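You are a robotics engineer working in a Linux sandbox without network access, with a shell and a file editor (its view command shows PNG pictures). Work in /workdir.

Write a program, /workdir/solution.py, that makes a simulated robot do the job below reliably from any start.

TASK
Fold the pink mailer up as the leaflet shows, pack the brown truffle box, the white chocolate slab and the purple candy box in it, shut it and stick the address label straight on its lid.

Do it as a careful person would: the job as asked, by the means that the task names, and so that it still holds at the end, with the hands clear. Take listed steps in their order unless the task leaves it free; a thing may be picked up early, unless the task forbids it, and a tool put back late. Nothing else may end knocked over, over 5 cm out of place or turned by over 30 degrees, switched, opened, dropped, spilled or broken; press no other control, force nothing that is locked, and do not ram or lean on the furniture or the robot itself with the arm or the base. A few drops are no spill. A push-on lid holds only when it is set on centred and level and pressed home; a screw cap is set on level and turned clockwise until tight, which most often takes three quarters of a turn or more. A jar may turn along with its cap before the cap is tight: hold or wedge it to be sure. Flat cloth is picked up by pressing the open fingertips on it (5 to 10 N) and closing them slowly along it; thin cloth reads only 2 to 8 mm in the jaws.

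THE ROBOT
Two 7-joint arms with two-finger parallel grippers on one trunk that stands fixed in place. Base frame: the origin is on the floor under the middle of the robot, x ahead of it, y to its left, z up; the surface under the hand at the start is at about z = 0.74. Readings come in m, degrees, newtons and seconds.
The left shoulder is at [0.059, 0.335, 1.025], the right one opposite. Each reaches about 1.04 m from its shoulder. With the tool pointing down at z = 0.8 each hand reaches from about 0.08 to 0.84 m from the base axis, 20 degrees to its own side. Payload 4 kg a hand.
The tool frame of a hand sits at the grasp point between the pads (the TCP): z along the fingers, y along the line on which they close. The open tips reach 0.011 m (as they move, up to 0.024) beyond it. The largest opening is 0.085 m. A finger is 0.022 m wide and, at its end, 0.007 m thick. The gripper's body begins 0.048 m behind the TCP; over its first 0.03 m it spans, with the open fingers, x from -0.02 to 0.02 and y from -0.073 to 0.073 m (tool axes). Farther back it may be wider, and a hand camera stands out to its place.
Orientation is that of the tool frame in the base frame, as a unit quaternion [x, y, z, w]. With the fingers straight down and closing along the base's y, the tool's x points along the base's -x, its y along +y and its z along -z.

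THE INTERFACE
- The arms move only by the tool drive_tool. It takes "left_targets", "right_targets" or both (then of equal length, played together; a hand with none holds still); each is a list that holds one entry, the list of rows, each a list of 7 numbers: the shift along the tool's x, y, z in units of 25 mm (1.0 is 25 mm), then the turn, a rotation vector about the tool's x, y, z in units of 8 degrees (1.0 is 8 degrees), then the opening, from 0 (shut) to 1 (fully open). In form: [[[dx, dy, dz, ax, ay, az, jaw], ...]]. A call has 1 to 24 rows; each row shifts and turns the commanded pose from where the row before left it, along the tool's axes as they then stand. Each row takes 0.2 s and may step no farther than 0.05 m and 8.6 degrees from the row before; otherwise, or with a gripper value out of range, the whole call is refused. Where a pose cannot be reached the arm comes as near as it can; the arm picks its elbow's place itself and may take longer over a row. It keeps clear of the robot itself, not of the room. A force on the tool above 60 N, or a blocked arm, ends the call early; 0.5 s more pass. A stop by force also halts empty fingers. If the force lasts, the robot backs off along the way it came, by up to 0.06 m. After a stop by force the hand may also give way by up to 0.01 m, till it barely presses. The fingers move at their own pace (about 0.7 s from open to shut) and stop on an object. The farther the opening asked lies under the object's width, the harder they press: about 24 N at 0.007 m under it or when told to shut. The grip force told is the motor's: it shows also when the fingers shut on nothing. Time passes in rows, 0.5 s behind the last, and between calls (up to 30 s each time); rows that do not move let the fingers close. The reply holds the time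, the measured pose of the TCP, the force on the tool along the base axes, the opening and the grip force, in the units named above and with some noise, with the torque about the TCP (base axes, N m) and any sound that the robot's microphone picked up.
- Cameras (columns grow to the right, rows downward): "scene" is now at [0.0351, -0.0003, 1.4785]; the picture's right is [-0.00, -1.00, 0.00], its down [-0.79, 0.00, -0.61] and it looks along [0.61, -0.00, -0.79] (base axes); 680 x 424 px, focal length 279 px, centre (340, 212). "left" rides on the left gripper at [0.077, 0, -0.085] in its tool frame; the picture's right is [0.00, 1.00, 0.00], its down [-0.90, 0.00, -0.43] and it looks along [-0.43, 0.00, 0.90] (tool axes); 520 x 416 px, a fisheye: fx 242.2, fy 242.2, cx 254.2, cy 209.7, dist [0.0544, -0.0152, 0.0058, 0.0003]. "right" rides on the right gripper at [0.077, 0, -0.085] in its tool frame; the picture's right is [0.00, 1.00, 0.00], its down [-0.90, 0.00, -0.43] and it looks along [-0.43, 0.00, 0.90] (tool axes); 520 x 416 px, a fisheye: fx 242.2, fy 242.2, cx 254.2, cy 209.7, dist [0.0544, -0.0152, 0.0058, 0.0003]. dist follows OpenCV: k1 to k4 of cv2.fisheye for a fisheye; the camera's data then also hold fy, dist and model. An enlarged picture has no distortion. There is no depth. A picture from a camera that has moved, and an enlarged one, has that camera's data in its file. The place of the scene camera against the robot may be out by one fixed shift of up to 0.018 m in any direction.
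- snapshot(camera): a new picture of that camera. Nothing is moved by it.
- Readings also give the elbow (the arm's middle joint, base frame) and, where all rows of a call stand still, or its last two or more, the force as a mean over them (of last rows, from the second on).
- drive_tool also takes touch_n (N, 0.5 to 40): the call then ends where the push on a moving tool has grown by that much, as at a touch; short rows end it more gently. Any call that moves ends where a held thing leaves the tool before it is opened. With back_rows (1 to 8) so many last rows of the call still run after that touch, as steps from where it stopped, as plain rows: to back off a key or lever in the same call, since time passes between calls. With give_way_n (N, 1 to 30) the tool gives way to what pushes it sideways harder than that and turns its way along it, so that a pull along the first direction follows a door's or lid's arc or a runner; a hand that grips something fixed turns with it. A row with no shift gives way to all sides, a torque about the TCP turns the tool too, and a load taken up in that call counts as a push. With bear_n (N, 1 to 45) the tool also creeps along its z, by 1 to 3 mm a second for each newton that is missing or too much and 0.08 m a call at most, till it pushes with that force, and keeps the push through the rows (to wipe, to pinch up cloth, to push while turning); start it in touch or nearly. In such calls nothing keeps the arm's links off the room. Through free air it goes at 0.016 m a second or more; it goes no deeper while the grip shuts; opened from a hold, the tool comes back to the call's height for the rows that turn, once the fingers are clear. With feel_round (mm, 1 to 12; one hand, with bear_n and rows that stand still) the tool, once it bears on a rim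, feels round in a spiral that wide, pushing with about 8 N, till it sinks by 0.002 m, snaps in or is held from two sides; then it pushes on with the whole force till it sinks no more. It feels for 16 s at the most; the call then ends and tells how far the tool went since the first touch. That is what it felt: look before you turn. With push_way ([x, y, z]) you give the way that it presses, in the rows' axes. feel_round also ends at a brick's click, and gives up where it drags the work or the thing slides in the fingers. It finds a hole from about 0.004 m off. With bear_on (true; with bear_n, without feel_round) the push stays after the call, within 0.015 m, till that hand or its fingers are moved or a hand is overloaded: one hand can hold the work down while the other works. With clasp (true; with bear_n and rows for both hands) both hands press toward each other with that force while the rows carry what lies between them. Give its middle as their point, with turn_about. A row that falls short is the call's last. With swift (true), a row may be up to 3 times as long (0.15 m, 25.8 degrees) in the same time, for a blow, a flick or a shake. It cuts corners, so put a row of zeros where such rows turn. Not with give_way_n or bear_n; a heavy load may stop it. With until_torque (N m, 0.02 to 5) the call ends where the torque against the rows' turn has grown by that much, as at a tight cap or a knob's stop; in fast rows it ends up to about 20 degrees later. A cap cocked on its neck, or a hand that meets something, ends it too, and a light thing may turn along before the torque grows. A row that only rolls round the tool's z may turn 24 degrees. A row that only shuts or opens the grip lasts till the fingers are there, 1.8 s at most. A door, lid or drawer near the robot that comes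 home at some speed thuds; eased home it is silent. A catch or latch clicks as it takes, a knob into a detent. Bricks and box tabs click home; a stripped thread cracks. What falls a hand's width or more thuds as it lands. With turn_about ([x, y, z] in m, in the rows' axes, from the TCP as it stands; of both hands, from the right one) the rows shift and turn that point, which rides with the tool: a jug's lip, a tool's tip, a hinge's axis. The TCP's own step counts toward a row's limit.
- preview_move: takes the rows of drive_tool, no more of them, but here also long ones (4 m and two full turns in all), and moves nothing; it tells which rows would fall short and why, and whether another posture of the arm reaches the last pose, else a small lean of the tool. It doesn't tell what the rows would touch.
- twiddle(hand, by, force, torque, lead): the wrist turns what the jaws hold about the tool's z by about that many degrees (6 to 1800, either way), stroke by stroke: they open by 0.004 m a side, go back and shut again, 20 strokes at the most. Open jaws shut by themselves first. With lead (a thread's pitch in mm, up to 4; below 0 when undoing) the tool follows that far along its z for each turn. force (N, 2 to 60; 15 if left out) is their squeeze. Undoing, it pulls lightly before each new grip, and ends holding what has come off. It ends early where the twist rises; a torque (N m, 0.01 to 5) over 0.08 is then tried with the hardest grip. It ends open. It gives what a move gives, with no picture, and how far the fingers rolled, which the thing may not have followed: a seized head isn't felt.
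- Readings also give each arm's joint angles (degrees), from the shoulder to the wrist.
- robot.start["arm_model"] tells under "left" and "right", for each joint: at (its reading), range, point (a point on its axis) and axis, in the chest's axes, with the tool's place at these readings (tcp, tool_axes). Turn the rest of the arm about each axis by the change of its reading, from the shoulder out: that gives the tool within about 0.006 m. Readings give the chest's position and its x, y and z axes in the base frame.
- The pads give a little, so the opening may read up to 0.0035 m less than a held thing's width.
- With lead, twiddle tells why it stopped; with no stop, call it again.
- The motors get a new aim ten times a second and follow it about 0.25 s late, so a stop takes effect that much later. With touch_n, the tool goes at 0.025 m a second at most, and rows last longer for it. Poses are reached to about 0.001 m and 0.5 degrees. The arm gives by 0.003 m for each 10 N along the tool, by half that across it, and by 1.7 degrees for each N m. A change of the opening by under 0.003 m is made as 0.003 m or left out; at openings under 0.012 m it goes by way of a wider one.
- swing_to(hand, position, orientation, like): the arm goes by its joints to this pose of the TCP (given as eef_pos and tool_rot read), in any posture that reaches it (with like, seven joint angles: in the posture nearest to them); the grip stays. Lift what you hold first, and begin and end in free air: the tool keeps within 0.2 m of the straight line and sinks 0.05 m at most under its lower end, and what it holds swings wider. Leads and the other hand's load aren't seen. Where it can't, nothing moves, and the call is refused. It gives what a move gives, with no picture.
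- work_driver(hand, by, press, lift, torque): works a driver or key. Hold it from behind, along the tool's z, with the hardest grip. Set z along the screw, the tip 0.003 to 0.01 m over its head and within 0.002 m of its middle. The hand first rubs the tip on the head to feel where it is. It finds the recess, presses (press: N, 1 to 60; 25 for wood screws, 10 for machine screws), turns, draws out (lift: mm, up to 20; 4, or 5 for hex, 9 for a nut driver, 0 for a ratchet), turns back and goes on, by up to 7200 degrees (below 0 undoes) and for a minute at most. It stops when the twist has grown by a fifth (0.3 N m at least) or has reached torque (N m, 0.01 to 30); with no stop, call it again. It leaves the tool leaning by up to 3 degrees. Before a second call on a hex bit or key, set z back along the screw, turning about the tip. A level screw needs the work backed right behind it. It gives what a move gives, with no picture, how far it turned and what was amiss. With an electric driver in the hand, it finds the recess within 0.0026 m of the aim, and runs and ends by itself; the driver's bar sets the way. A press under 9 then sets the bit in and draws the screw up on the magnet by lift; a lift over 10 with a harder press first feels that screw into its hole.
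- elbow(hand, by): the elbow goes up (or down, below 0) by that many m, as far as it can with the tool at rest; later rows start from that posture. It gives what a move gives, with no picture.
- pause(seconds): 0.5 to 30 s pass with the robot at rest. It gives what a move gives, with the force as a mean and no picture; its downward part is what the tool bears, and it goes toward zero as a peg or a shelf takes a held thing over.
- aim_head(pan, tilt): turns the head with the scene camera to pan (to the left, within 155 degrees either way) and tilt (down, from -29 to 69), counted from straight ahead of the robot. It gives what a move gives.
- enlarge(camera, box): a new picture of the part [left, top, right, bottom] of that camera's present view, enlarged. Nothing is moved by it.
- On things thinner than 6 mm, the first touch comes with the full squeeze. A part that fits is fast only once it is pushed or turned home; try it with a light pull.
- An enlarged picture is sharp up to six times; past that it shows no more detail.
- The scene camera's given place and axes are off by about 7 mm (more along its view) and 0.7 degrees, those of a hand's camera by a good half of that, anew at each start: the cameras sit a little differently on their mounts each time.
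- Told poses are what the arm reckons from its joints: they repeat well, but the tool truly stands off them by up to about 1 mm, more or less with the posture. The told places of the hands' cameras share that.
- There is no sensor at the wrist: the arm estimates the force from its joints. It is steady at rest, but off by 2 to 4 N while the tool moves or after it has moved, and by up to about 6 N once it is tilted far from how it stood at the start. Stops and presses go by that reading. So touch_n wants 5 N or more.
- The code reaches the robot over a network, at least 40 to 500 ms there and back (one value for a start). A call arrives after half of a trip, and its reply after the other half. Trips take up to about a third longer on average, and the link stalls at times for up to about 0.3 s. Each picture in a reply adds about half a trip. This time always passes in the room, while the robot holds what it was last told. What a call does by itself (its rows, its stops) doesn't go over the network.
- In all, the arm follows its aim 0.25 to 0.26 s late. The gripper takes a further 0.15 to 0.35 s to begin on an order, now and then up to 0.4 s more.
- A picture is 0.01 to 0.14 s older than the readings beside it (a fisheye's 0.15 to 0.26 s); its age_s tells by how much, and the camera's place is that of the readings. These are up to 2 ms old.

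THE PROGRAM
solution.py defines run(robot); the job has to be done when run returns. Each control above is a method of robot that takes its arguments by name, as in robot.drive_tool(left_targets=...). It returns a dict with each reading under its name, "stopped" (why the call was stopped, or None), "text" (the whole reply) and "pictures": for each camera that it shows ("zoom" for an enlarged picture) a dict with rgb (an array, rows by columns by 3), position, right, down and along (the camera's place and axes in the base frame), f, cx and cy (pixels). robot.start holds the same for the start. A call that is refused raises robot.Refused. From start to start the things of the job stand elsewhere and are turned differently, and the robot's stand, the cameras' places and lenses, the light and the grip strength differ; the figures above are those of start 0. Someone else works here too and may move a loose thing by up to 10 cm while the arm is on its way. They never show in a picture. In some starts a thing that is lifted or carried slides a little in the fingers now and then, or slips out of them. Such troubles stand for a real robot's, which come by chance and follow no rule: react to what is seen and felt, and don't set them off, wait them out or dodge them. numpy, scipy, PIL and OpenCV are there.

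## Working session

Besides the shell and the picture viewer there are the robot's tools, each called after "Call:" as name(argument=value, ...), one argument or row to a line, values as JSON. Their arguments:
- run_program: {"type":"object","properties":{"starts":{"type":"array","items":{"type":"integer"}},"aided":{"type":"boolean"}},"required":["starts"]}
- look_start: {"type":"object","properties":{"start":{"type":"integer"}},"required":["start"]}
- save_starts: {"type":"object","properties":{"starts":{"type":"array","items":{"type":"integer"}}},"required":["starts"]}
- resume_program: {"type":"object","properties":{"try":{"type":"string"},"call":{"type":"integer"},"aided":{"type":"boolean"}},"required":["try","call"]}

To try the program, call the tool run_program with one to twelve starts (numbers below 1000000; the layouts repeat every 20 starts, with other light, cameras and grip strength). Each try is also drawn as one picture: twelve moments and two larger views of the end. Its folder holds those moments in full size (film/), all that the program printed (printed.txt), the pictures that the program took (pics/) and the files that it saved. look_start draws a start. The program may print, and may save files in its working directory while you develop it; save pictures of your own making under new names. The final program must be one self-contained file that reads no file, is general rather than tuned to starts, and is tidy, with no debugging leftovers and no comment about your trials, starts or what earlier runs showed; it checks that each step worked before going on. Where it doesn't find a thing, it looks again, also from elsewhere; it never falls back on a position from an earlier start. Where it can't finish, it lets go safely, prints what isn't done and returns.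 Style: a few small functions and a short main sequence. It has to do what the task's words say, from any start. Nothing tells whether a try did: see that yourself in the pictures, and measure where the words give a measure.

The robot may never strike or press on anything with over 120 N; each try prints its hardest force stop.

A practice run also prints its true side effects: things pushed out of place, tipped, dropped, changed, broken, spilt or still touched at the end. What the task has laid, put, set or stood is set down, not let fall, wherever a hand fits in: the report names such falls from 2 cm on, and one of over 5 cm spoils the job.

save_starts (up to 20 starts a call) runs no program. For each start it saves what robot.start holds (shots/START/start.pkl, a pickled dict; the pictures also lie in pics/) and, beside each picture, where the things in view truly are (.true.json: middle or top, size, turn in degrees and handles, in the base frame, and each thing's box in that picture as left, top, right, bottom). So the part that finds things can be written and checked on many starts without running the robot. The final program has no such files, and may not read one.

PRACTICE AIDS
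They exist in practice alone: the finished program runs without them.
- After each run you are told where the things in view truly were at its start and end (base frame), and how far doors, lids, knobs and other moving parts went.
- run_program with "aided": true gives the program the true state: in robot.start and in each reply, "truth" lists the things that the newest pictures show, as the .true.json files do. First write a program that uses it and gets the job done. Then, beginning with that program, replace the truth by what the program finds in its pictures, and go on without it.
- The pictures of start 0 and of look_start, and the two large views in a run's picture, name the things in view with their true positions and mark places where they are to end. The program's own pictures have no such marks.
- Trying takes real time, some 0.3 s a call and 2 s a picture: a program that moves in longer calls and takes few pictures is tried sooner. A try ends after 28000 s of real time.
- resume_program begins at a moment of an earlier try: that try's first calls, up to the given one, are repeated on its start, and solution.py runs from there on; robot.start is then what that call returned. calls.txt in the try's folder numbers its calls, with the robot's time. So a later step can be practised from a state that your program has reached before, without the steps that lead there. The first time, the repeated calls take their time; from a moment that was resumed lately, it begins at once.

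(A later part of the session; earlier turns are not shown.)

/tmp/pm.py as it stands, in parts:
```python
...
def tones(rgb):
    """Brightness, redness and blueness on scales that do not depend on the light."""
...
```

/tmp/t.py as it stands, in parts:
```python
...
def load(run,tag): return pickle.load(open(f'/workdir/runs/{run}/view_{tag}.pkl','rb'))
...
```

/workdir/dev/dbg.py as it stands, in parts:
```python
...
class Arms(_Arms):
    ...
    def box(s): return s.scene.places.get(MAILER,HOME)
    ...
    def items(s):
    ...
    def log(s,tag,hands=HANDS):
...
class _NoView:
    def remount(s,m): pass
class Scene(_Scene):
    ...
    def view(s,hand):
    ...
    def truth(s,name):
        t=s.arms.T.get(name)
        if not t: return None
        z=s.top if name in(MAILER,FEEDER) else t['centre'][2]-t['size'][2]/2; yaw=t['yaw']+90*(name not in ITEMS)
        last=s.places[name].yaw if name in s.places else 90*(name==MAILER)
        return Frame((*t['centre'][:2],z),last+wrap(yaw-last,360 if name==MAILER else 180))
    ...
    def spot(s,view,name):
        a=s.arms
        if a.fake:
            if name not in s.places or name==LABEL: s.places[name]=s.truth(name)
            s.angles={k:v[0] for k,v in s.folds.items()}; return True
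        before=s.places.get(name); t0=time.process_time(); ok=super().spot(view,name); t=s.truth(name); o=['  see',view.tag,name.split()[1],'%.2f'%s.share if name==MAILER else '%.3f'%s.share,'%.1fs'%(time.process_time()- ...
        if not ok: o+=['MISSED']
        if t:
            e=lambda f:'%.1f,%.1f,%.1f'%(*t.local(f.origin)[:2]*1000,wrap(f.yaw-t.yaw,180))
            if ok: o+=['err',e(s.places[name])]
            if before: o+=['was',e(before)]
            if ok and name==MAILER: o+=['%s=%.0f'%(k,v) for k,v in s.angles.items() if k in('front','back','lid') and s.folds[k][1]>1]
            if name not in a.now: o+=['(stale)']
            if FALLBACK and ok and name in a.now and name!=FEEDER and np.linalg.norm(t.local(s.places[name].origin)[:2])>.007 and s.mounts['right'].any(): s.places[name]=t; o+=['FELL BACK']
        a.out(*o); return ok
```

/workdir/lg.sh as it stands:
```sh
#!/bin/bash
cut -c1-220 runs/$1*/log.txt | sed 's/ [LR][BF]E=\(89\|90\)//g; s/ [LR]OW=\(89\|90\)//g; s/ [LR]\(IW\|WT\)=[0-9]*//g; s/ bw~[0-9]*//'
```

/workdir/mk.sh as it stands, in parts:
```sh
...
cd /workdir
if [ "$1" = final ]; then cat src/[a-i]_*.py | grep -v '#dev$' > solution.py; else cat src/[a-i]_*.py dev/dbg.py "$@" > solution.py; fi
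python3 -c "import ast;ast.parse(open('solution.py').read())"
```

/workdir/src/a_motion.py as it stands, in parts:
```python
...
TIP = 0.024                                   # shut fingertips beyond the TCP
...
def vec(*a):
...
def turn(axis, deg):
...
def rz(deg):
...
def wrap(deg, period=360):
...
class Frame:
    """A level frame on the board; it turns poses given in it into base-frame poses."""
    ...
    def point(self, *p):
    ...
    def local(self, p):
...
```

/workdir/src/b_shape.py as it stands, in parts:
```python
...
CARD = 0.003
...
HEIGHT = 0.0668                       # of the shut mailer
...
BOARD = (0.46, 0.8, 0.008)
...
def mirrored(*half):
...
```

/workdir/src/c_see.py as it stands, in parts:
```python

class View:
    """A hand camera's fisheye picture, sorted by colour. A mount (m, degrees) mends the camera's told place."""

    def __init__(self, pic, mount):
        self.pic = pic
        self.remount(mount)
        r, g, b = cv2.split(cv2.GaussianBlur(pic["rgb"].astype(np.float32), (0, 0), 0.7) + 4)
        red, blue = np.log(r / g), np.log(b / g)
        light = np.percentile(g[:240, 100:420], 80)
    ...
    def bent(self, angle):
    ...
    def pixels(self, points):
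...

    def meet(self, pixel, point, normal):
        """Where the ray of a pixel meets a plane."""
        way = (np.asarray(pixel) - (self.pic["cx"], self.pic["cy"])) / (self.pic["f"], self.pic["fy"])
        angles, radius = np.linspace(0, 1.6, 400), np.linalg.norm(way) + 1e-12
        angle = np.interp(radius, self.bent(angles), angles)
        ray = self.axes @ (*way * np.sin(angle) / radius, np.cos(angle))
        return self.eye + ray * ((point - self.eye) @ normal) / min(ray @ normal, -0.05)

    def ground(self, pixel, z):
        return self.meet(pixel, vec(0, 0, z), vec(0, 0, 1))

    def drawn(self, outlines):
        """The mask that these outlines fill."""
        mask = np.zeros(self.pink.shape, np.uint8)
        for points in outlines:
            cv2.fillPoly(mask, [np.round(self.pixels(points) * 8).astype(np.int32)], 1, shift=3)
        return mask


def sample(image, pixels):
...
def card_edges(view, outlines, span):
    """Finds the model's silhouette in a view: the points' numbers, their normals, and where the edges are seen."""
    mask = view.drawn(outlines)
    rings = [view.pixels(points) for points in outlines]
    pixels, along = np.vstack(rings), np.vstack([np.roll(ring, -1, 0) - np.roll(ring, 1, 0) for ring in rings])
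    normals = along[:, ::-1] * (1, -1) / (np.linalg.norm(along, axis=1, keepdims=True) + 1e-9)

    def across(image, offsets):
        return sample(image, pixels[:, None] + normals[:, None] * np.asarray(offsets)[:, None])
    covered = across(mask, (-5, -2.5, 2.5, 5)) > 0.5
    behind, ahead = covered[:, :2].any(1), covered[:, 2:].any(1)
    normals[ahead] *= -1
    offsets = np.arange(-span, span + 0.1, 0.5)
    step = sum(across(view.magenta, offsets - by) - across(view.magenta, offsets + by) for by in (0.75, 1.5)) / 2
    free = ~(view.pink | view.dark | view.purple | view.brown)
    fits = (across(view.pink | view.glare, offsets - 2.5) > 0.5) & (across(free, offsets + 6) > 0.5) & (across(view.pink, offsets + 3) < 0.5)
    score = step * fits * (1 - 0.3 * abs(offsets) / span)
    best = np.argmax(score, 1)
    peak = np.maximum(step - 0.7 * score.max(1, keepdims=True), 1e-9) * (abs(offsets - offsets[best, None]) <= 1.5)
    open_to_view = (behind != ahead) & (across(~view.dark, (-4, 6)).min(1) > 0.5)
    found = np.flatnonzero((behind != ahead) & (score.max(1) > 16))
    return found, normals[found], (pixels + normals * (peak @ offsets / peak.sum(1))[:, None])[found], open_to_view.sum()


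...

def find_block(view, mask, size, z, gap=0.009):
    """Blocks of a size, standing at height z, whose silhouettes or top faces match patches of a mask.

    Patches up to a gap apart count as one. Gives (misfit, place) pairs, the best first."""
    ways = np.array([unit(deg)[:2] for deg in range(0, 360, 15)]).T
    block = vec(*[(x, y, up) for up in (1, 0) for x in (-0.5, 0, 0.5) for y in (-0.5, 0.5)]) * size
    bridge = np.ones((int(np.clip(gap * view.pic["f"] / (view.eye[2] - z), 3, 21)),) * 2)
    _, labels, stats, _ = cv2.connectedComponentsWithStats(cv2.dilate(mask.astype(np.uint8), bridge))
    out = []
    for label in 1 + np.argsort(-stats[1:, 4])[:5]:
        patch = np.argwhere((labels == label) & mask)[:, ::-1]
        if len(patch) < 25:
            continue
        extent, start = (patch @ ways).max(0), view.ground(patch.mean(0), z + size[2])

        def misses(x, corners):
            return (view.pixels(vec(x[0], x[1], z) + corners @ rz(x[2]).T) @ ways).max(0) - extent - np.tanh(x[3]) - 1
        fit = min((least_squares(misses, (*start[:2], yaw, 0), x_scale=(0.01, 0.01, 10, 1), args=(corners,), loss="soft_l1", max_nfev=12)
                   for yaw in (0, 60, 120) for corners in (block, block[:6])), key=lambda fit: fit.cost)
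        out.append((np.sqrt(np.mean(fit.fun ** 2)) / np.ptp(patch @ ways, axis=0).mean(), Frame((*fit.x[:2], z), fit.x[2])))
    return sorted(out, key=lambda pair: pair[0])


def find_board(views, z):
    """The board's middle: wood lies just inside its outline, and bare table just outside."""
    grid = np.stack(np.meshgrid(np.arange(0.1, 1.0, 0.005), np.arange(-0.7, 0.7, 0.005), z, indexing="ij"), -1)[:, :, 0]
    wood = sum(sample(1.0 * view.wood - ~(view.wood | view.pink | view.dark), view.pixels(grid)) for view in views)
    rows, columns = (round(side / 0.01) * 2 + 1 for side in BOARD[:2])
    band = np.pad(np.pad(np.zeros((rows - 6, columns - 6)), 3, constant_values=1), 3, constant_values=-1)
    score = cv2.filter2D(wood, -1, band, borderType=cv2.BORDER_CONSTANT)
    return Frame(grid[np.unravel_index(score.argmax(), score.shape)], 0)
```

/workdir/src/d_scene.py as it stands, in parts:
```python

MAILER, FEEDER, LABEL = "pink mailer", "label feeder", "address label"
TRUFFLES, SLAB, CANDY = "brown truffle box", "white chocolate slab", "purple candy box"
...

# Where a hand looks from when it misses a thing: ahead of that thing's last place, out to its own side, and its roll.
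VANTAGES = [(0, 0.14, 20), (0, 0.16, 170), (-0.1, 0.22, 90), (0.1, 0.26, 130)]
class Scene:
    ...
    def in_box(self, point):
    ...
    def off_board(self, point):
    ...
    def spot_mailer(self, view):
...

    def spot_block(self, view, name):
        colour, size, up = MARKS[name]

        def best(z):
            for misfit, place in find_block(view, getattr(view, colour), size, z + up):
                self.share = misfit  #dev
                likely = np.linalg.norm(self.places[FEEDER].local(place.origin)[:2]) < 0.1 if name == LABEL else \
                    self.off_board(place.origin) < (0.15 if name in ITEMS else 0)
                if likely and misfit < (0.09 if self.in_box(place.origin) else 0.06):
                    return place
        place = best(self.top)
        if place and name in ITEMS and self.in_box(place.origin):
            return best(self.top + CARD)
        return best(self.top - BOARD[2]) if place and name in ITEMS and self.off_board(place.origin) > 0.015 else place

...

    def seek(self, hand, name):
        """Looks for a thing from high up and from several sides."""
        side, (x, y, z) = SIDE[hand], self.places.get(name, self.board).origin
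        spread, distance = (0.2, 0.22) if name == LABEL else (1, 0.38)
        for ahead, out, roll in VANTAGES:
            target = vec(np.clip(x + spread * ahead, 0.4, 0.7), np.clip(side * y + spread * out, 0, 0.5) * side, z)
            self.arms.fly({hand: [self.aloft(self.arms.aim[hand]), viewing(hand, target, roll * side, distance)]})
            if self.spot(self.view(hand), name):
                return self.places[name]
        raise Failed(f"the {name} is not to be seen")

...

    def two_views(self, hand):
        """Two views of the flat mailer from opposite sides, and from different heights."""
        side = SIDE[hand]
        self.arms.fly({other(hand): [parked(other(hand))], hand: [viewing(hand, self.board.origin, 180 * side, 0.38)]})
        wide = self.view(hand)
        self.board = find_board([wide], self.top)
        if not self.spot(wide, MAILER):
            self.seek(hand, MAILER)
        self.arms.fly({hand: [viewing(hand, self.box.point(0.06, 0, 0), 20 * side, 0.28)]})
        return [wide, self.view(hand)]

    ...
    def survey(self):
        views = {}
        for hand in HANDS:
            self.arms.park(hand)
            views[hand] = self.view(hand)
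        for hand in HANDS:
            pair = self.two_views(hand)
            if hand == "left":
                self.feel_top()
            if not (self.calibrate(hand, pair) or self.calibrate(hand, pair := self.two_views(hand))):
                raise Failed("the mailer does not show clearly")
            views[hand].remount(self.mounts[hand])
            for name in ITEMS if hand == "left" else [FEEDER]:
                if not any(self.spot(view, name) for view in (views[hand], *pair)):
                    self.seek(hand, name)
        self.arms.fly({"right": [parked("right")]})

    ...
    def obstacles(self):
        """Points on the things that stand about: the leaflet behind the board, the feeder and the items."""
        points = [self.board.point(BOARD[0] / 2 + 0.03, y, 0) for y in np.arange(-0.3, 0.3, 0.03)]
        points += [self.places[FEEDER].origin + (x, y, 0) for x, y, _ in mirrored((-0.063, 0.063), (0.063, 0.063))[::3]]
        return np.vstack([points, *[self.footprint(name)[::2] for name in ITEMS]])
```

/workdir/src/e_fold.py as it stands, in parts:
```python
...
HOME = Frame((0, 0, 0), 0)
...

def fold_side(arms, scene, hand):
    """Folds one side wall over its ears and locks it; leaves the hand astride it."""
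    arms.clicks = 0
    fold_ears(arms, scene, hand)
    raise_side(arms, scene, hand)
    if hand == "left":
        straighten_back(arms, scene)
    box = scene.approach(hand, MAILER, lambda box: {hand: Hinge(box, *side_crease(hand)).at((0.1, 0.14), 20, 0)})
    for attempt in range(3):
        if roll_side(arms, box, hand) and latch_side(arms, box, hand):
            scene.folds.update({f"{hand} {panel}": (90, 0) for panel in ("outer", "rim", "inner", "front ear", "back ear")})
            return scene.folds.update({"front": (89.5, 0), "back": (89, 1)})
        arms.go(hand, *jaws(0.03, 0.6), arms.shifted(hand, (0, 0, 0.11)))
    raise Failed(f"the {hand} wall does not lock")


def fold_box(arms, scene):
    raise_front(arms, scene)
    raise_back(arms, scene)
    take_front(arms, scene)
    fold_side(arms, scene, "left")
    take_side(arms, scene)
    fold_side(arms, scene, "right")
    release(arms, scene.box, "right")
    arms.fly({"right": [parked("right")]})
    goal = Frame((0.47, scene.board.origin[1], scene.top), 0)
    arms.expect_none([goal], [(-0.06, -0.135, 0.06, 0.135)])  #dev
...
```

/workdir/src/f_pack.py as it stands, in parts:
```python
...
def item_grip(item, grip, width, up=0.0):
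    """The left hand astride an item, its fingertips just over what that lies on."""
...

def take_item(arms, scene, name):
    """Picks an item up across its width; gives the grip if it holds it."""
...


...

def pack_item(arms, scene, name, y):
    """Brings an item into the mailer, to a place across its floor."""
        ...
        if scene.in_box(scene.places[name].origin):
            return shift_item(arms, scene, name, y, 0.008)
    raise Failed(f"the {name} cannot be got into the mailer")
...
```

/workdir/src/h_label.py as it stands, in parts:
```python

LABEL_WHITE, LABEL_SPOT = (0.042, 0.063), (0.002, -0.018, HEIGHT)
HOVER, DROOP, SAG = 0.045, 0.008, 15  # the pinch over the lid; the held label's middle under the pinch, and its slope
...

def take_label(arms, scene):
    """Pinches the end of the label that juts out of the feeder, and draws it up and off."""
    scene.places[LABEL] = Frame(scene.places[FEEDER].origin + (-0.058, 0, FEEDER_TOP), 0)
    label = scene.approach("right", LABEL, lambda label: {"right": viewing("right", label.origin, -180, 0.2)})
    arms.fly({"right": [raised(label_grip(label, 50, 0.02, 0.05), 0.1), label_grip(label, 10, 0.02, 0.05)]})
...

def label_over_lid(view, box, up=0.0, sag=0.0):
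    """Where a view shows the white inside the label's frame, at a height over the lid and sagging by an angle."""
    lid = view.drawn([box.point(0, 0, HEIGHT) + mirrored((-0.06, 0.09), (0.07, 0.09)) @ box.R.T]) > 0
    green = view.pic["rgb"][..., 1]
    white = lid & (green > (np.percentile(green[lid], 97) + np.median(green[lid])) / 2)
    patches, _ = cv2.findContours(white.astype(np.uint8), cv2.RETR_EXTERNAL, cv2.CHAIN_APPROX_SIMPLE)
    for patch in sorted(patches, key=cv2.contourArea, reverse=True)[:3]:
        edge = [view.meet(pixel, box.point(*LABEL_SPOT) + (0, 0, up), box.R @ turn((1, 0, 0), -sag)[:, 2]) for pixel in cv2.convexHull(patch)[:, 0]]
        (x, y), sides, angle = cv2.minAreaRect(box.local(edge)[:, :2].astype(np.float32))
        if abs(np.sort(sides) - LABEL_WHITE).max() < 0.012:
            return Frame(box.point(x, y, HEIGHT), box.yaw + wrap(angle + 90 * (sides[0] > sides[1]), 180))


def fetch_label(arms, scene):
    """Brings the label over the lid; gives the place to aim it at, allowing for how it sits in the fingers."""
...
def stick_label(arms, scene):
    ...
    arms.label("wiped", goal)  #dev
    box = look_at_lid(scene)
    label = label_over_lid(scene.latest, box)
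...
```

View /workdir/pics/s.png

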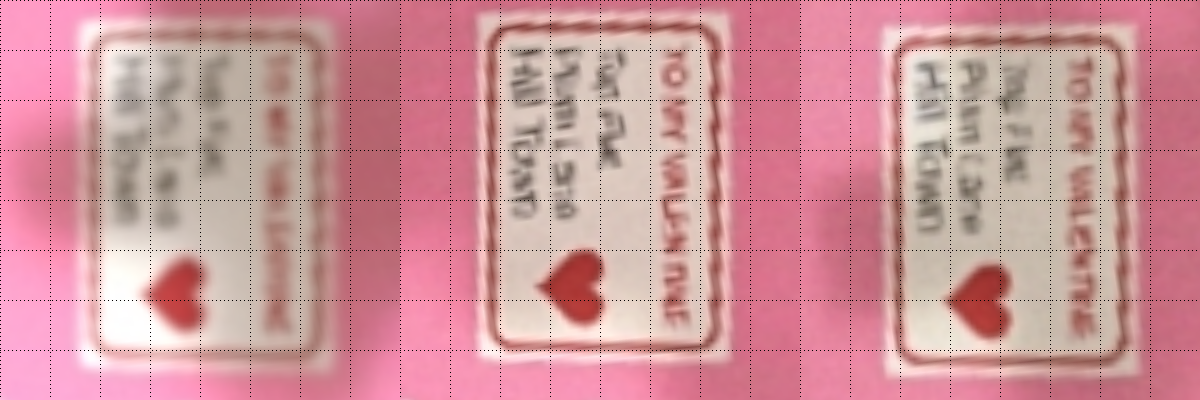

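```bash
cd /workdir; cp -r src old/src_1030; python3 - <<'E'
s=open('src/c_see.py').read()
old=s[s.index("class View:"):s.index("    def remount")]
new='''def tones(rgb):
    """Brightness, redness and blueness, on scales on which the light only adds an offset."""
    r, g, b = cv2.split(np.log(rgb.astype(np.float32) + 4))
    return cv2.merge([0.6 * g, r - g, b - g])


class View:
    """A hand camera's fisheye picture, sorted by colour. A mount (m, degrees) mends the camera's told place."""

    def __init__(self, pic, mount):
        self.pic = pic
        self.remount(mount)
        rgb = cv2.GaussianBlur(pic["rgb"].astype(np.float32), (0, 0), 0.7)
        self.tones = tones(rgb)
        (r, g, b), (_, red, blue) = cv2.split(rgb), cv2.split(self.tones)
        self.magenta = r + b - 2 * g
        self.purple = (blue > 0.15) & (blue > 0.75 * red) & (red > 0.05) & (b > 45)
        self.pink = (red + blue > 0.15) & (blue > -0.35) & (r > 45) & ~self.purple
        self.glare = (r > 246) & (blue > -0.09) & ~self.purple
        self.wood = (blue < -0.15) & (red > 0) & (g > 66) & ~self.pink
        self.dark = (g < 0.6 * np.percentile(g[:240, 100:420], 80)) & (blue > -0.3) & ~self.pink & ~self.purple

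'''
s=s.replace(old,new)
old=s[s.index("    def meet(self"):s.index("    def drawn(self")]
new='''    def ground(self, pixel, z):
        """Where the ray of a pixel meets a height."""
        way = (np.asarray(pixel) - (self.pic["cx"], self.pic["cy"])) / (self.pic["f"], self.pic["fy"])
        angles, radius = np.linspace(0, 1.6, 400), np.linalg.norm(way) + 1e-12
        angle = np.interp(radius, self.bent(angles), angles)
        ray = self.axes @ (*way * np.sin(angle) / radius, np.cos(angle))
        return self.eye + ray * (z - self.eye[2]) / min(ray[2], -0.05)

'''
s=s.replace(old,new)
s=s.replace("~(view.pink | view.dark | view.purple | view.brown)","~(view.pink | view.dark | view.purple)")
old=s[s.index("def find_block("):s.index("def find_board(")]
new='''def draw_print(design, step):
    """The tones of a print (half size, ground colour, patches), at so many mm a pixel."""
    half, ground, *patches = design
    x, y = np.meshgrid(*[np.arange(-int(side / step), int(side / step) + 1) * step for side in half])
    rgb = np.zeros((*x.shape, 3)) + ground
    for (x0, y0, x1, y1), colour in patches:
        inside = np.minimum(np.minimum(x - x0, x1 - x), np.minimum(y - y0, y1 - y))
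        rgb += np.clip(0.5 + inside / (step + 1.5), 0, 1)[..., None] * (colour - rgb)
    return tones(rgb)


def match_print(view, design, plane, turns=range(-10, 11), span=55, step=0.6):
    """How well a print matches a view at best, and where: on a frame's plane, within a span (mm) and some turns of it."""
    template, n = draw_print(design, step), int(span / step)
    dy, dx = template.shape[0] // 2, template.shape[1] // 2
    grid = np.stack(np.meshgrid(*[np.arange(-n, n + 1) * step / 1000] * 2, 0), -1)[:, :, 0]
    plan, out = sample(view.tones, view.pixels(plane.origin + grid @ plane.R.T)), []
    for by in turns:
        image = cv2.warpAffine(plan, cv2.getRotationMatrix2D((n, n), by, 1), plan.shape[:2])
        tint = cv2.blur(image, (2 * dx + 1, 2 * dy + 1))[dy:-dy, dx:-dx] - template.mean((0, 1))
        score = cv2.matchTemplate(image, template, cv2.TM_CCOEFF_NORMED) - np.maximum(np.hypot(tint[..., 1], tint[..., 2]) - 0.2, 0)
        _, best, _, (column, row) = cv2.minMaxLoc(score)
        out.append((best, Frame(plane.point(*rz(by) @ grid[row + dy, column + dx]), plane.yaw + by)))
    return max(out, key=lambda pair: pair[0])


'''
s=s.replace(old,new)
open('src/c_see.py','w').write(s)

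s=open('src/d_scene.py').read()
old=s[s.index('MAILER, FEEDER'):s.index("# Where a hand looks")]
new='''MAILER, LABEL = "pink mailer", "address label"
TRUFFLES, SLAB, CANDY = "brown truffle box", "white chocolate slab", "purple candy box"
ITEMS = {TRUFFLES: (0.09, 0.04, 0.019), SLAB: (0.085, 0.04, 0.016), CANDY: (0.06, 0.042, 0.019)}
FEEDER_TOP = 0.0755

# What is printed on the things' tops: the half size (mm) and colour of the ground, then rectangles and their colours.
PAPER = (205, 190, 178)
PRINTS = {TRUFFLES: ((42, 17), (100, 64, 50), ((22, -20, 33, 20), (230, 180, 75)), ((-16, 5, -5, 14), (215, 165, 72)),
                     ((-37, -12, 16, -4), (155, 112, 60))),
          SLAB: ((26, 18), (228, 208, 155), ((-14, -22, 14, 22), (85, 165, 145)), ((-8, 0, 8, 8), (235, 238, 230)),
                 ((-4, -6, 4, 2), (235, 238, 230))),
          CANDY: ((27, 18), (172, 122, 202), ((14, -21, 22, 21), (230, 220, 215)), ((-12, 5, -2, 14), (225, 212, 214)),
                  ((-25, -12, 10, -4), (200, 170, 208))),
          LABEL: ((24, 34), PAPER, ((-23.5, -33.5, 23.5, 33.5), (185, 95, 90)), ((-21.5, -31.5, 21.5, 31.5), PAPER),
                  ((-7, -26, 0, -11), (180, 55, 55)), ((-11, -22, -5, -15), (180, 55, 55)), ((12, -26, 17, 28), (195, 140, 130)))}

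'''
s=s.replace(old,new)
old=s[s.index('    def spot_block('):s.index("    def seek(")]
new='''    def spot_print(self, view, name):
        height = ITEMS[name][2] if name in ITEMS else FEEDER_TOP
        z = self.top + height
        mm = 1000 * (view.eye[2] - z)
        plane = Frame(view.ground((view.pic["cx"], view.pic["cy"]), z), 0)
        _, place = match_print(view, PRINTS[name], plane, range(0, 360, 12), 1.2 * mm, mm / 140)
        z += CARD if self.in_box(place.origin) else -BOARD[2] * (self.off_board(place.origin) > 0.015)
        score, place = match_print(view, PRINTS[name], Frame(view.ground(view.pixels(place.origin), z), place.yaw))
        self.share = score  #dev
        if score > 0.62:
            return Frame(place.origin - (0, 0, height * (name in ITEMS)), place.yaw)

    def spot(self, view, name):
        """Notes where a view shows a thing; tells whether it does."""
        place = self.spot_mailer(view) if name == MAILER else self.spot_print(view, name)
        if place:
            last = self.places[name].yaw if name in self.places else 90 * (name == MAILER)
            self.places[name] = Frame(place.origin, last + wrap(place.yaw - last, 180 if name in ITEMS else 360))
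        return place is not None

'''
s=s.replace(old,new)
s=s.replace('''        spread, distance = (0.2, 0.22) if name == LABEL else (1, 0.38)
''','').replace("x + spread * ahead","x + ahead").replace("side * y + spread * out","side * y + out").replace("roll * side, distance)","roll * side, 0.36)")
s=s.replace('else [FEEDER]:','else [LABEL]:')
s=s.replace('''[self.places[FEEDER].origin + (x, y, 0) for x, y, _ in mirrored((-0.063, 0.063), (0.063, 0.063))[::3]]''','''[self.places[LABEL].point(*p) for p in mirrored((-0.005, 0.063), (0.121, 0.063))[::3]]''')
open('src/d_scene.py','w').write(s)

s=open('src/h_label.py').read()
s=s.replace("LABEL_WHITE, LABEL_SPOT = (0.042, 0.063), (0.002, -0.018, HEIGHT)","LABEL_SPOT = (0.002, -0.018, HEIGHT)")
s=s.replace("    scene.places[LABEL] = Frame(scene.places[FEEDER].origin + (-0.058, 0, FEEDER_TOP), 0)\n","")
old=s[s.index("def label_over_lid"):s.index("def fetch_label")]
new='''def label_over_lid(view, box, up=0.0, sag=0.0):
    """Where a view shows the label, at a height over the lid and sagging by an angle, if it does."""
    plane = Frame(box.point(*LABEL_SPOT) + (0, 0, up), box.yaw)
    plane.R = plane.R @ turn((1, 0, 0), -sag)
    score, label = match_print(view, PRINTS[LABEL], plane, range(-40, 41), 70)
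    view.score = score  #dev
    if score > 0.45:
        return Frame((*label.origin[:2], box.origin[2] + HEIGHT), label.yaw)


'''
s=s.replace(old,new)
open('src/h_label.py','w').write(s)
s=open('dev/dbg.py').read()
s=s.replace("z=s.top if name in(MAILER,FEEDER) else","z=s.top if name==MAILER else").replace(" and name!=FEEDER","")
open('dev/dbg.py','w').write(s)
E
cat > dev/bench.py <<'E'
"""re-runs the scene's perception on saved views: python3 dev/bench.py <run glob> [mailer] [items] [label] [-v]"""
import pickle,sys,time,glob
from multiprocessing import Pool
for f in sorted(glob.glob('/workdir/src/[a-i]_*.py')): exec(open(f).read())
cv2.setNumThreads(1)
def one(f):
    d=pickle.load(open(f,'rb')); v=View(d['pic'],d['mount']); out=[]; W=d['where']; tag=f.split('runs/')[1].replace('_start','_').replace('/view_',':')[:-4]
    sc=Scene(None); sc.board=Frame(d['board'],0); sc.places={n:Frame(*p) for n,p in d['places'].items()}; sc.folds=d['folds']
    w=[x for x in W if x not in('approach','view','run','<module>','fold_box','fold_side','pack','pack_item','shift_item','shut','survey') or x=='survey' and 'two_views' not in W][-1]
    names=[]
    if 'mailer' in sys.argv and w not in('survey','take_item','take_label','seek') and not(w=='fetch_label' and d['read']['right_eef_pos'][1]>sc.box.origin[1]-.15): names+=[MAILER]
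    if 'items' in sys.argv and d['hand']=='left' and w in('take_item','look_in','seek','survey','two_views'): names+=list(ITEMS)
    if 'label' in sys.argv and d['hand']=='right' and w in('take_label','survey','two_views'): names+=[LABEL]
    for n in names:
        ok=sc.spot(v,n); t=d['T'].get(n); e=None
        if ok and t: F=Frame(t['centre'],t['yaw']+90*(n not in ITEMS)); p=sc.places[n]; e=(*F.local(p.origin)[:2]*1000,wrap(p.yaw-F.yaw,180))
        out.append((tag,w,n.split()[1],n in d['now'],sc.share,e,ok))
    if 'label' in sys.argv and LABEL in d['now'] and d['hand']=='left' and w in('fetch_label','look_at_lid'):
        t=d['now'][LABEL]
        if abs(sc.box.local(t['centre'])[1])<.1:
            p=label_over_lid(v,sc.box,*((HOVER-DROOP,SAG) if w=='fetch_label' else ())); F=Frame(t['centre'],t['yaw']+90)
            out.append((tag,w,'label',True,v.score,p and (*F.local(p.origin)[:2]*1000,wrap(p.yaw-F.yaw)),bool(p)))
    return out
R=sum(Pool(2).map(one,sorted(glob.glob(f'/workdir/runs/{sys.argv[1]}*/view_*.pkl'))),[])
for n,w in sorted({(r[2],r[1]) for r in R}):
    G=[r for r in R if (r[2],r[1])==(n,w)]; g=[r for r in G if r[5] and np.hypot(*r[5][:2])<22]; bad=[r for r in G if r[5] and r not in g]; miss=[r for r in G if not r[6]]
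    o=f'{n:9} {w:12} {len(g)}/{len(G)}'
    if g: E=np.array([r[5] for r in g]); o+=f' score {np.percentile([r[4] for r in g],[0,50]).round(2)} mean {E.mean(0).round(1)} sd {E.std(0).round(1)} max {abs(E).max(0).round(1)}'
    if miss: o+=' missed<=%.2f'%max(r[4] for r in miss)+(str([r[0] for r in miss]) if n in('mailer','label') and w not in('survey','two_views') else '')
    if bad: o+=' WRONG '+str([(r[0],round(r[4],2),r[3]) for r in bad])
    print(o)
    if '-v' in sys.argv: print('    ',[(r[0],round(r[4],2),np.round(r[5],1).tolist()) for r in sorted(g,key=lambda r:r[4])[:3]])
E
time python3 dev/bench.py '04[78]' mailer label
```

```text
label     fetch_label  8/8 score [0.72 0.75] mean [ 0.8  0.3 -1.7] sd [1.  1.1 0.9] max [2.5 2.1 3.1]
label     look_at_lid  6/6 score [0.77 0.84] mean [-0.5  0.4  0.1] sd [1.1 1.1 0.6] max [1.9 1.9 0.7]
label     survey       10/10 score [0.82 0.86] mean [-1.   1.  -0.3] sd [2.8 2.4 0.5] max [4.9 4.8 1. ]
label     take_label   8/10 score [0.84 0.85] mean [-0.8 -0.7 -0.4] sd [0.5 0.4 0.5] max [1.7 1.3 1. ] missed<=0.33['047_0:33r', '047_1:35r']
label     two_views    10/20 score [0.8  0.81] mean [ 0.3  2.3 -0.4] sd [3.5 4.1 0.7] max [7.1 9.3 1. ] missed<=0.43
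mailer    _run_code    20/20 score [0.66 0.87] mean [-0.2  0.7  0.1] sd [1.1 1.5 0.4] max [3.  3.7 0.9]
mailer    fetch_label  8/8 score [0.9  0.92] mean [ 3.   0.5 -0. ] sd [1.4 1.2 0.3] max [4.8 1.8 0.5]
mailer    fold_ears    20/20 score [0.8 0.9] mean [1.1 0.9 0.1] sd [1.1 1.2 0.4] max [3.8 2.8 0.8]
mailer    look_at_lid  14/14 score [0.89 0.91] mean [2.7 0.6 0. ] sd [1.6 1.3 0.4] max [4.8 2.7 0.7]
mailer    look_in      76/76 score [0.6  0.91] mean [ 0.5  0.6 -0. ] sd [0.9 1.2 0.4] max [2.4 2.7 0.7]
mailer    put_item     28/28 score [0.7  0.94] mean [ 0.7  2.4 -0.2] sd [1.3 0.9 0.3] max [3.2 3.9 0.7]
mailer    raise_back   11/11 score [0.68 0.89] mean [1.8 0.6 0. ] sd [1.5 1.1 0.4] max [4.1 3.3 0.7]
mailer    raise_front  10/10 score [0.97 1.  ] mean [ 0.3 -0.3 -0. ] sd [1.7 1.4 0.4] max [3.3 3.  0.5]
mailer    take_edge    41/41 score [0.74 0.96] mean [0.2 0.4 0.1] sd [1.3 1.2 0.4] max [3.5 3.6 1. ]
mailer    take_front   10/10 score [0.92 0.97] mean [ 0.  -0.5 -0.1] sd [1.2 0.9 0.5] max [2.5 2.  0.9]
mailer    two_views    39/40 score [0.58 0.96] mean [ 0.4 -0.1  0. ] sd [3.4 2.9 0.5] max [8.8 6.6 0.9] missed<=0.36
real	0m44.049s
user	1m23.765s
sys	0m3.132s
```

```bash
cd /workdir; sed -i 's/if score > 0.45:/if score > 0.55:/' src/h_label.py; for s in 19 9; do echo == $s; ./lg.sh 048_start$s | sed -n '/^folded/,/^flap/p' | grep -v "see .* mailer\|changed by as much" | sed 's/| d.*//; s/chocolate/slab/g; s/[(),]//g' | grep -v "see" | cut -c1-150; done
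```

```text
== 19
folded   t263 l -39179130 F-0-2-0 w0.0 
took     t273 
set      t282 l 6-195 F0-12 w40.0 
items ['truffle' 4 -58 12 -1 0 'slab' -54 339 8 63 0 'candy' 246 391 9 -31 0]
took     t297 
items ['truffle' 4 -58 12 -1 0 'slab' -19 255 8 67 0 'candy' 246 391 9 -31 0]
took     t310 l -192563 F-1-22 w39.1 
set      t320 l 6186 F-0-14 w39.1 
items ['truffle' 4 -58 12 -1 0 'slab' 9 59 11 -6 0 'candy' 246 391 9 -31 0]
took     t336 
NOTE t340 heard: thud | stopped in row 5 left hand: the held thing left the tool
items ['truffle' 4 -58 12 -1 0 'slab' 9 59 11 -6 0 'candy' 155 334 9 -21 0]
took     t351 
set      t364 l 1715 F-1-05 w41.8 
items ['truffle' 4 -58 12 -1 0 'slab' 8 61 11 -4 0 'candy' 4 2 12 0 0]
on item  t371 l 85023 F-0-13 w0.0 
items ['truffle' 4 -58 12 -1 0 'slab' 8 61 11 -4 0 'candy' 4 -3 12 2 0]
on item  t379 l 75123 F-1-23 w0.0 
items ['truffle' 4 -58 12 -1 0 'slab' 10 57 11 -4 0 'candy' 4 -3 12 2 0]
on item  t388 l 85023 F-1-13 w0.0 
items ['truffle' 4 -58 12 -1 0 'slab' 7 42 11 4 0 'candy' 4 -3 12 2 0]
on item  t396 l 64023 F-104 w0.0 
items ['truffle' 4 -58 12 -1 0 'slab' 7 42 11 4 0 'candy' 4 -3 12 2 0]
on item  t403 l 74123 F-0-14 w0.0 
items ['truffle' 4 -58 12 -1 0 'slab' 7 38 11 1 0 'candy' 4 -3 12 2 0]
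on item  t410 l 73923 F003 w0.0 
items ['truffle' 4 -58 12 -1 0 'slab' 7 34 11 1 0 'candy' 5 -7 12 1 0]
flap     t420 l 102125130 F211 w49.9 r 551193 F1-08 w2.8 
== 9
folded   t258 l -41180128 F2-1-2 w0.0 
took     t268 
set      t279 l 4-195 F121 w40.0 
items ['truffle' 9 -58 12 2 0 'slab' 6 325 8 75 0 'candy' -96 277 9 17 0]
took     t295 
items ['truffle' 9 -58 12 2 0 'slab' 78 310 8 86 0 'candy' -96 277 9 17 0]
took     t309 
set      t319 l 5175 F-1-02 w39.2 
items ['truffle' 9 -58 12 2 0 'slab' 8 60 11 0 0 'candy' -96 277 9 17 0]
took     t337 l -952782 F3-1-1 w41.9 
set      t350 l 4-05 F11-0 w41.9 
items ['truffle' 9 -58 12 2 0 'slab' 8 60 11 0 0 'candy' 6 1 12 0 0]
on item  t363 l 85023 F-00-1 w0.0 
items ['truffle' 9 -58 12 2 0 'slab' 8 58 11 0 0 'candy' 5 -2 12 1 0]
on item  t370 l 85023 F110 w0.0 
items ['truffle' 9 -58 12 2 0 'slab' 8 41 11 -3 0 'candy' 5 -2 12 1 0]
on item  t377 l 6-5126 F10-1 w0.0 
items ['truffle' 8 -55 12 -2 0 'slab' 8 41 11 -3 0 'candy' 5 -2 12 1 0]
on item  t384 l 8-4826 F1-0-0 w0.0 
items ['truffle' 7 -56 12 -2 0 'slab' 8 41 11 -3 0 'candy' 5 -2 12 1 0]
flap     t393 l 102124130 F202 w50.4 r 551194 F-028 w2.9 
```

```bash
cd /workdir; for s in 5 3 11 14; do echo == $s; ./lg.sh 048_start$s | sed -n '/^folded/,/^flap/p' | grep -v "see .* mailer\|changed by as much" | sed 's/| d.*//; s/chocolate/slab/g; s/[(),]//g' | grep -v "see" | cut -c1-110 | grep -v "^set\|^took" | head -14; done
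```

```text
== 5
folded   t273 l -39179130 F0-01 w0.0 
NOTE t300 stopped in row 20 left hand: the held thing left the tool
items ['truffle' -35 240 9 32 0 'slab' 20 352 8 -60 0 'candy' 143 354 9 -39 0]
items ['truffle' 5 -56 12 -1 0 'slab' 20 352 8 -60 0 'candy' 143 354 9 -39 0]
items ['truffle' 5 -56 12 -1 0 'slab' 5 62 11 0 0 'candy' 143 354 9 -39 0]
items ['truffle' 5 -56 12 -1 0 'slab' 5 62 11 0 0 'candy' 7 2 12 0 0]
on item  t384 l 45023 F-1-03 w0.0 
items ['truffle' 5 -56 12 -1 0 'slab' 6 54 11 0 0 'candy' 7 -2 12 1 0]
on item  t391 l 45023 F-012 w0.0 
items ['truffle' 5 -56 12 -1 0 'slab' 7 37 11 3 0 'candy' 7 -4 12 3 0]
flap     t401 l 103124131 F013 w49.9 r 550194 F1-310 w2.9 
== 3
folded   t277 l -41181127 F111 w0.0 
items ['truffle' 2 -56 12 -2 0 'slab' 160 310 8 20 0 'candy' -45 380 9 -89 0]
items ['truffle' 2 -56 12 -2 0 'slab' 7 62 11 -3 0 'candy' -45 381 9 -89 0]
items ['truffle' 2 -56 12 -2 0 'slab' 7 62 11 -3 0 'candy' 1 5 12 0 0]
on item  t369 l 45123 F0-12 w0.0 
items ['truffle' 2 -56 12 -2 0 'slab' 9 55 11 -2 0 'candy' 0 -4 12 0 0]
on item  t378 l 95023 F-205 w0.0 
items ['truffle' 2 -56 12 -2 0 'slab' 6 38 11 0 0 'candy' 0 -4 12 0 0]
flap     t389 l 102124131 F-1-2-2 w49.9 r 54-0194 F-2-212 w3.2 
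== 11
folded   t279 l -41180129 F0-0-1 w0.0 
items ['truffle' 4 -56 12 -1 0 'slab' -176 384 8 -83 0 'candy' 128 289 9 -33 0]
items ['truffle' 4 -56 12 -1 0 'slab' 3 62 11 0 0 'candy' 128 289 9 -33 0]
items ['truffle' 4 -56 12 -1 0 'slab' 3 62 11 0 0 'candy' 6 2 12 0 0]
on item  t381 l 34923 F1-13 w0.0 
items ['truffle' 4 -56 12 -1 0 'slab' 3 62 11 0 0 'candy' 6 -1 12 0 0]
on item  t390 l 25123 F-1-13 w0.0 
items ['truffle' 4 -56 12 -1 0 'slab' 5 57 11 0 0 'candy' 6 -3 12 0 0]
on item  t398 l 55023 F0-02 w0.0 
items ['truffle' 4 -56 12 -1 0 'slab' 6 39 11 -1 0 'candy' 6 -3 12 0 0]
on item  t407 l 1-5026 F0-11 w0.0 
items ['truffle' 8 -51 12 -3 0 'slab' 6 39 11 -1 0 'candy' 6 -3 12 0 0]
on item  t415 l 0-5026 F-0-11 w0.0 
items ['truffle' 8 -47 12 -8 0 'slab' 6 39 11 -1 0 'candy' 7 -2 12 -1 0]
== 14
folded   t256 l -39180130 F-21-2 w0.0 
items ['truffle' 1 -56 12 -2 0 'slab' -16 281 8 -19 0 'candy' 77 383 9 22 0]
items ['truffle' 1 -56 12 -2 0 'slab' 7 62 11 -3 0 'candy' 77 383 9 22 0]
items ['truffle' 1 -56 12 -2 0 'slab' 7 62 11 -3 0 'candy' 2 3 12 -1 0]
on item  t353 l 85023 F-101 w0.0 
items ['truffle' 1 -56 12 -2 0 'slab' 7 62 11 -3 0 'candy' 2 -1 12 1 0]
on item  t361 l 75023 F111 w0.0 
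items ['truffle' 1 -56 12 -2 0 'slab' 9 53 11 -3 0 'candy' 2 -3 12 1 0]
on item  t369 l 75023 F11-0 w0.0 
items ['truffle' 1 -56 12 -2 0 'slab' 8 39 11 0 0 'candy' 2 -3 12 1 0]
flap     t379 l 102124131 F-50-4 w50.3 r 550193 F-0-211 w3.3 
```

```bash
cd /workdir; cat > /tmp/v.py <<'E'
import pickle,sys,time,glob
for f in sorted(glob.glob('/workdir/src/[a-i]_*.py')): exec(open(f).read())
for f in sorted(glob.glob('/workdir/runs/04[78]*/view_*l.pkl')):
    d=pickle.load(open(f,'rb'))
    if 'put_item' not in d['where']: continue
    v=View(d['pic'],d['mount']); r=d['read']; R=Rotation.from_quat(r['left_tool_rot']).as_matrix(); tip=r['left_eef_pos']+TIP*R[:,2]
    name=min(ITEMS,key=lambda n:np.linalg.norm(d['T'][n]['centre']-tip)); t=d['T'][name]; best=[]
    for lean in (14,21,28):
        p,R0,_=item_grip(HOME,(lean,0),0)
        plane=Frame(tip+R@R0.T@(vec(0,0,ITEMS[name][2])-p),0); plane.R=R@R0.T
        s,pl=match_print(v,PRINTS[name],plane,[*range(-6,7,2),*range(174,187,2)],70); best.append((round(s,2),lean,(plane.local(pl.origin)*1000).round(1)[:2].tolist(),pl.yaw,(plane.local(t['centre'])*1000).round(1).tolist()))
    print(f[14:26],name.split()[1][:5],*max(best),t.get('tilt'))
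E
python3 /tmp/v.py; grep -n "def hand\|def tool\|HAND\|knuckle" dev/*.py | cut -c1-260 | head
```

```text
047_start0/v truff 0.84 14 [4.8, 1.8] 180 [5.8, -0.1, -8.3] 9
047_start0/v choco 0.88 14 [-0.6, 1.2] 0 [1.2, 0.1, -8.2] 9
047_start0/v candy 0.78 14 [-0.6, 1.8] 0 [1.3, -0.3, -9.1] 9
047_start1/v truff 0.82 21 [3.6, -0.1] -2 [4.1, 0.2, -9.3] 16
047_start1/v choco 0.87 14 [-1.2, 0.6] 180 [-1.6, -0.1, -8.3] 9
047_start1/v candy 0.79 14 [-1.2, -0.6] 0 [0.1, 0.3, -9.8] 9
048_start11/ truff 0.81 14 [-0.0, 0.6] 0 [-0.4, -0.5, -8.7] 9
048_start11/ choco 0.73 28 [-1.2, 1.2] 182 [-2.5, -0.7, -7.2] 23
048_start11/ candy 0.7 14 [1.2, 0.6] 0 [0.8, -0.3, -7.8] 9
048_start14/ truff 0.85 14 [-4.1, 1.9] -2 [-2.3, 0.4, -9.3] 9
048_start14/ choco 0.85 14 [-1.2, 1.2] 0 [0.7, 0.7, -8.3] 9
048_start14/ candy 0.74 14 [-6.6, 2.4] 0 [-2.4, 1.1, -10.6] 9
048_start17/ truff 0.76 14 [-0.6, 0.0] -2 [-0.7, 0.7, -9.1] 9
048_start17/ choco 0.81 14 [-1.8, -0.6] 0 [-1.1, 0.1, -9.2] 9
048_start17/ candy 0.7 14 [0.6, -0.0] 0 [-0.4, -0.5, -9.1] 9
048_start19/ truff 0.83 14 [-0.0, 0.6] 180 [0.4, 0.4, -9.6] 9
048_start19/ choco 0.83 14 [-1.8, 0.0] 0 [0.4, -0.2, -8.6] 9
048_start19/ candy 0.73 14 [-13.2, 0.6] 0 [-11.8, 0.8, -9.4] 9
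048_start2/v truff 0.74 14 [-1.8, 2.4] 0 [-2.7, 0.5, -9.0] 10
048_start3/v truff 0.86 14 [0.0, 1.8] 0 [0.5, 0.1, -8.6] 9
048_start3/v choco 0.83 14 [-3.0, 1.2] 0 [-1.2, -0.3, -9.5] 9
048_start3/v candy 0.76 14 [-6.6, 1.8] 0 [-3.8, -0.3, -10.9] 9
048_start5/v truff 0.83 14 [-1.8, 2.4] 0 [-0.4, -0.6, -8.4] 9
048_start5/v choco 0.87 14 [-1.8, 1.8] 0 [-1.6, 0.1, -8.0] 9
048_start5/v candy 0.77 14 [-0.6, 1.8] 0 [1.2, -0.2, -9.6] 9
048_start9/v truff 0.87 14 [4.8, 0.2] 2 [3.0, 0.2, -9.1] 9
048_start9/v choco 0.9 14 [3.0, -0.0] 180 [1.0, -0.1, -7.5] 9
048_start9/v candy 0.82 14 [3.0, -0.6] 180 [-0.3, -0.5, -8.1] 9
dev/b_fold_H.py:146:    hand = min(HANDS[::-1], key=lambda hand: strain(hand, wrist_at(Hinge(box, -HALF_X, 0, 180, 90).pad((WALL, 0), 20)))
dev/b_fold_H.py:383:    for hand in HANDS:
dev/dbg.py:31:        if notes and not r.get('pictures'): s.out('NOTE t%.0f'%s.read['clock'],' | '.join(notes)[:200].replace('; the commanded pose is now the measured one',''), *[np.round(s.read[h+'_joint angles']).tolist() for h in HANDS if h+' hand out' in r
dev/dbg.py:55:    def log(s,tag,hands=HANDS):
dev/e4.py:14:    a.go('left',*stay((None,None,0.03),0.6),a.backed('left',0.07)); fly(a,{h:[parked(h)] for h in HANDS}); a.see('box')
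dev/e5.py:2:    for h in HANDS: a.settle(h,parked(h))
dev/e7.py:6:        for h in HANDS: a.settle(h,parked(h))
dev/e7_ok.py:6:        for h in HANDS: a.settle(h,parked(h))
dev/fake.py:12:def hand_boxes(w):
dev/fake.py:22:        box('knuckle',-.014,.014,s*(w/2+.002),s*(w/2+.028),e-.054,e-.04)
```

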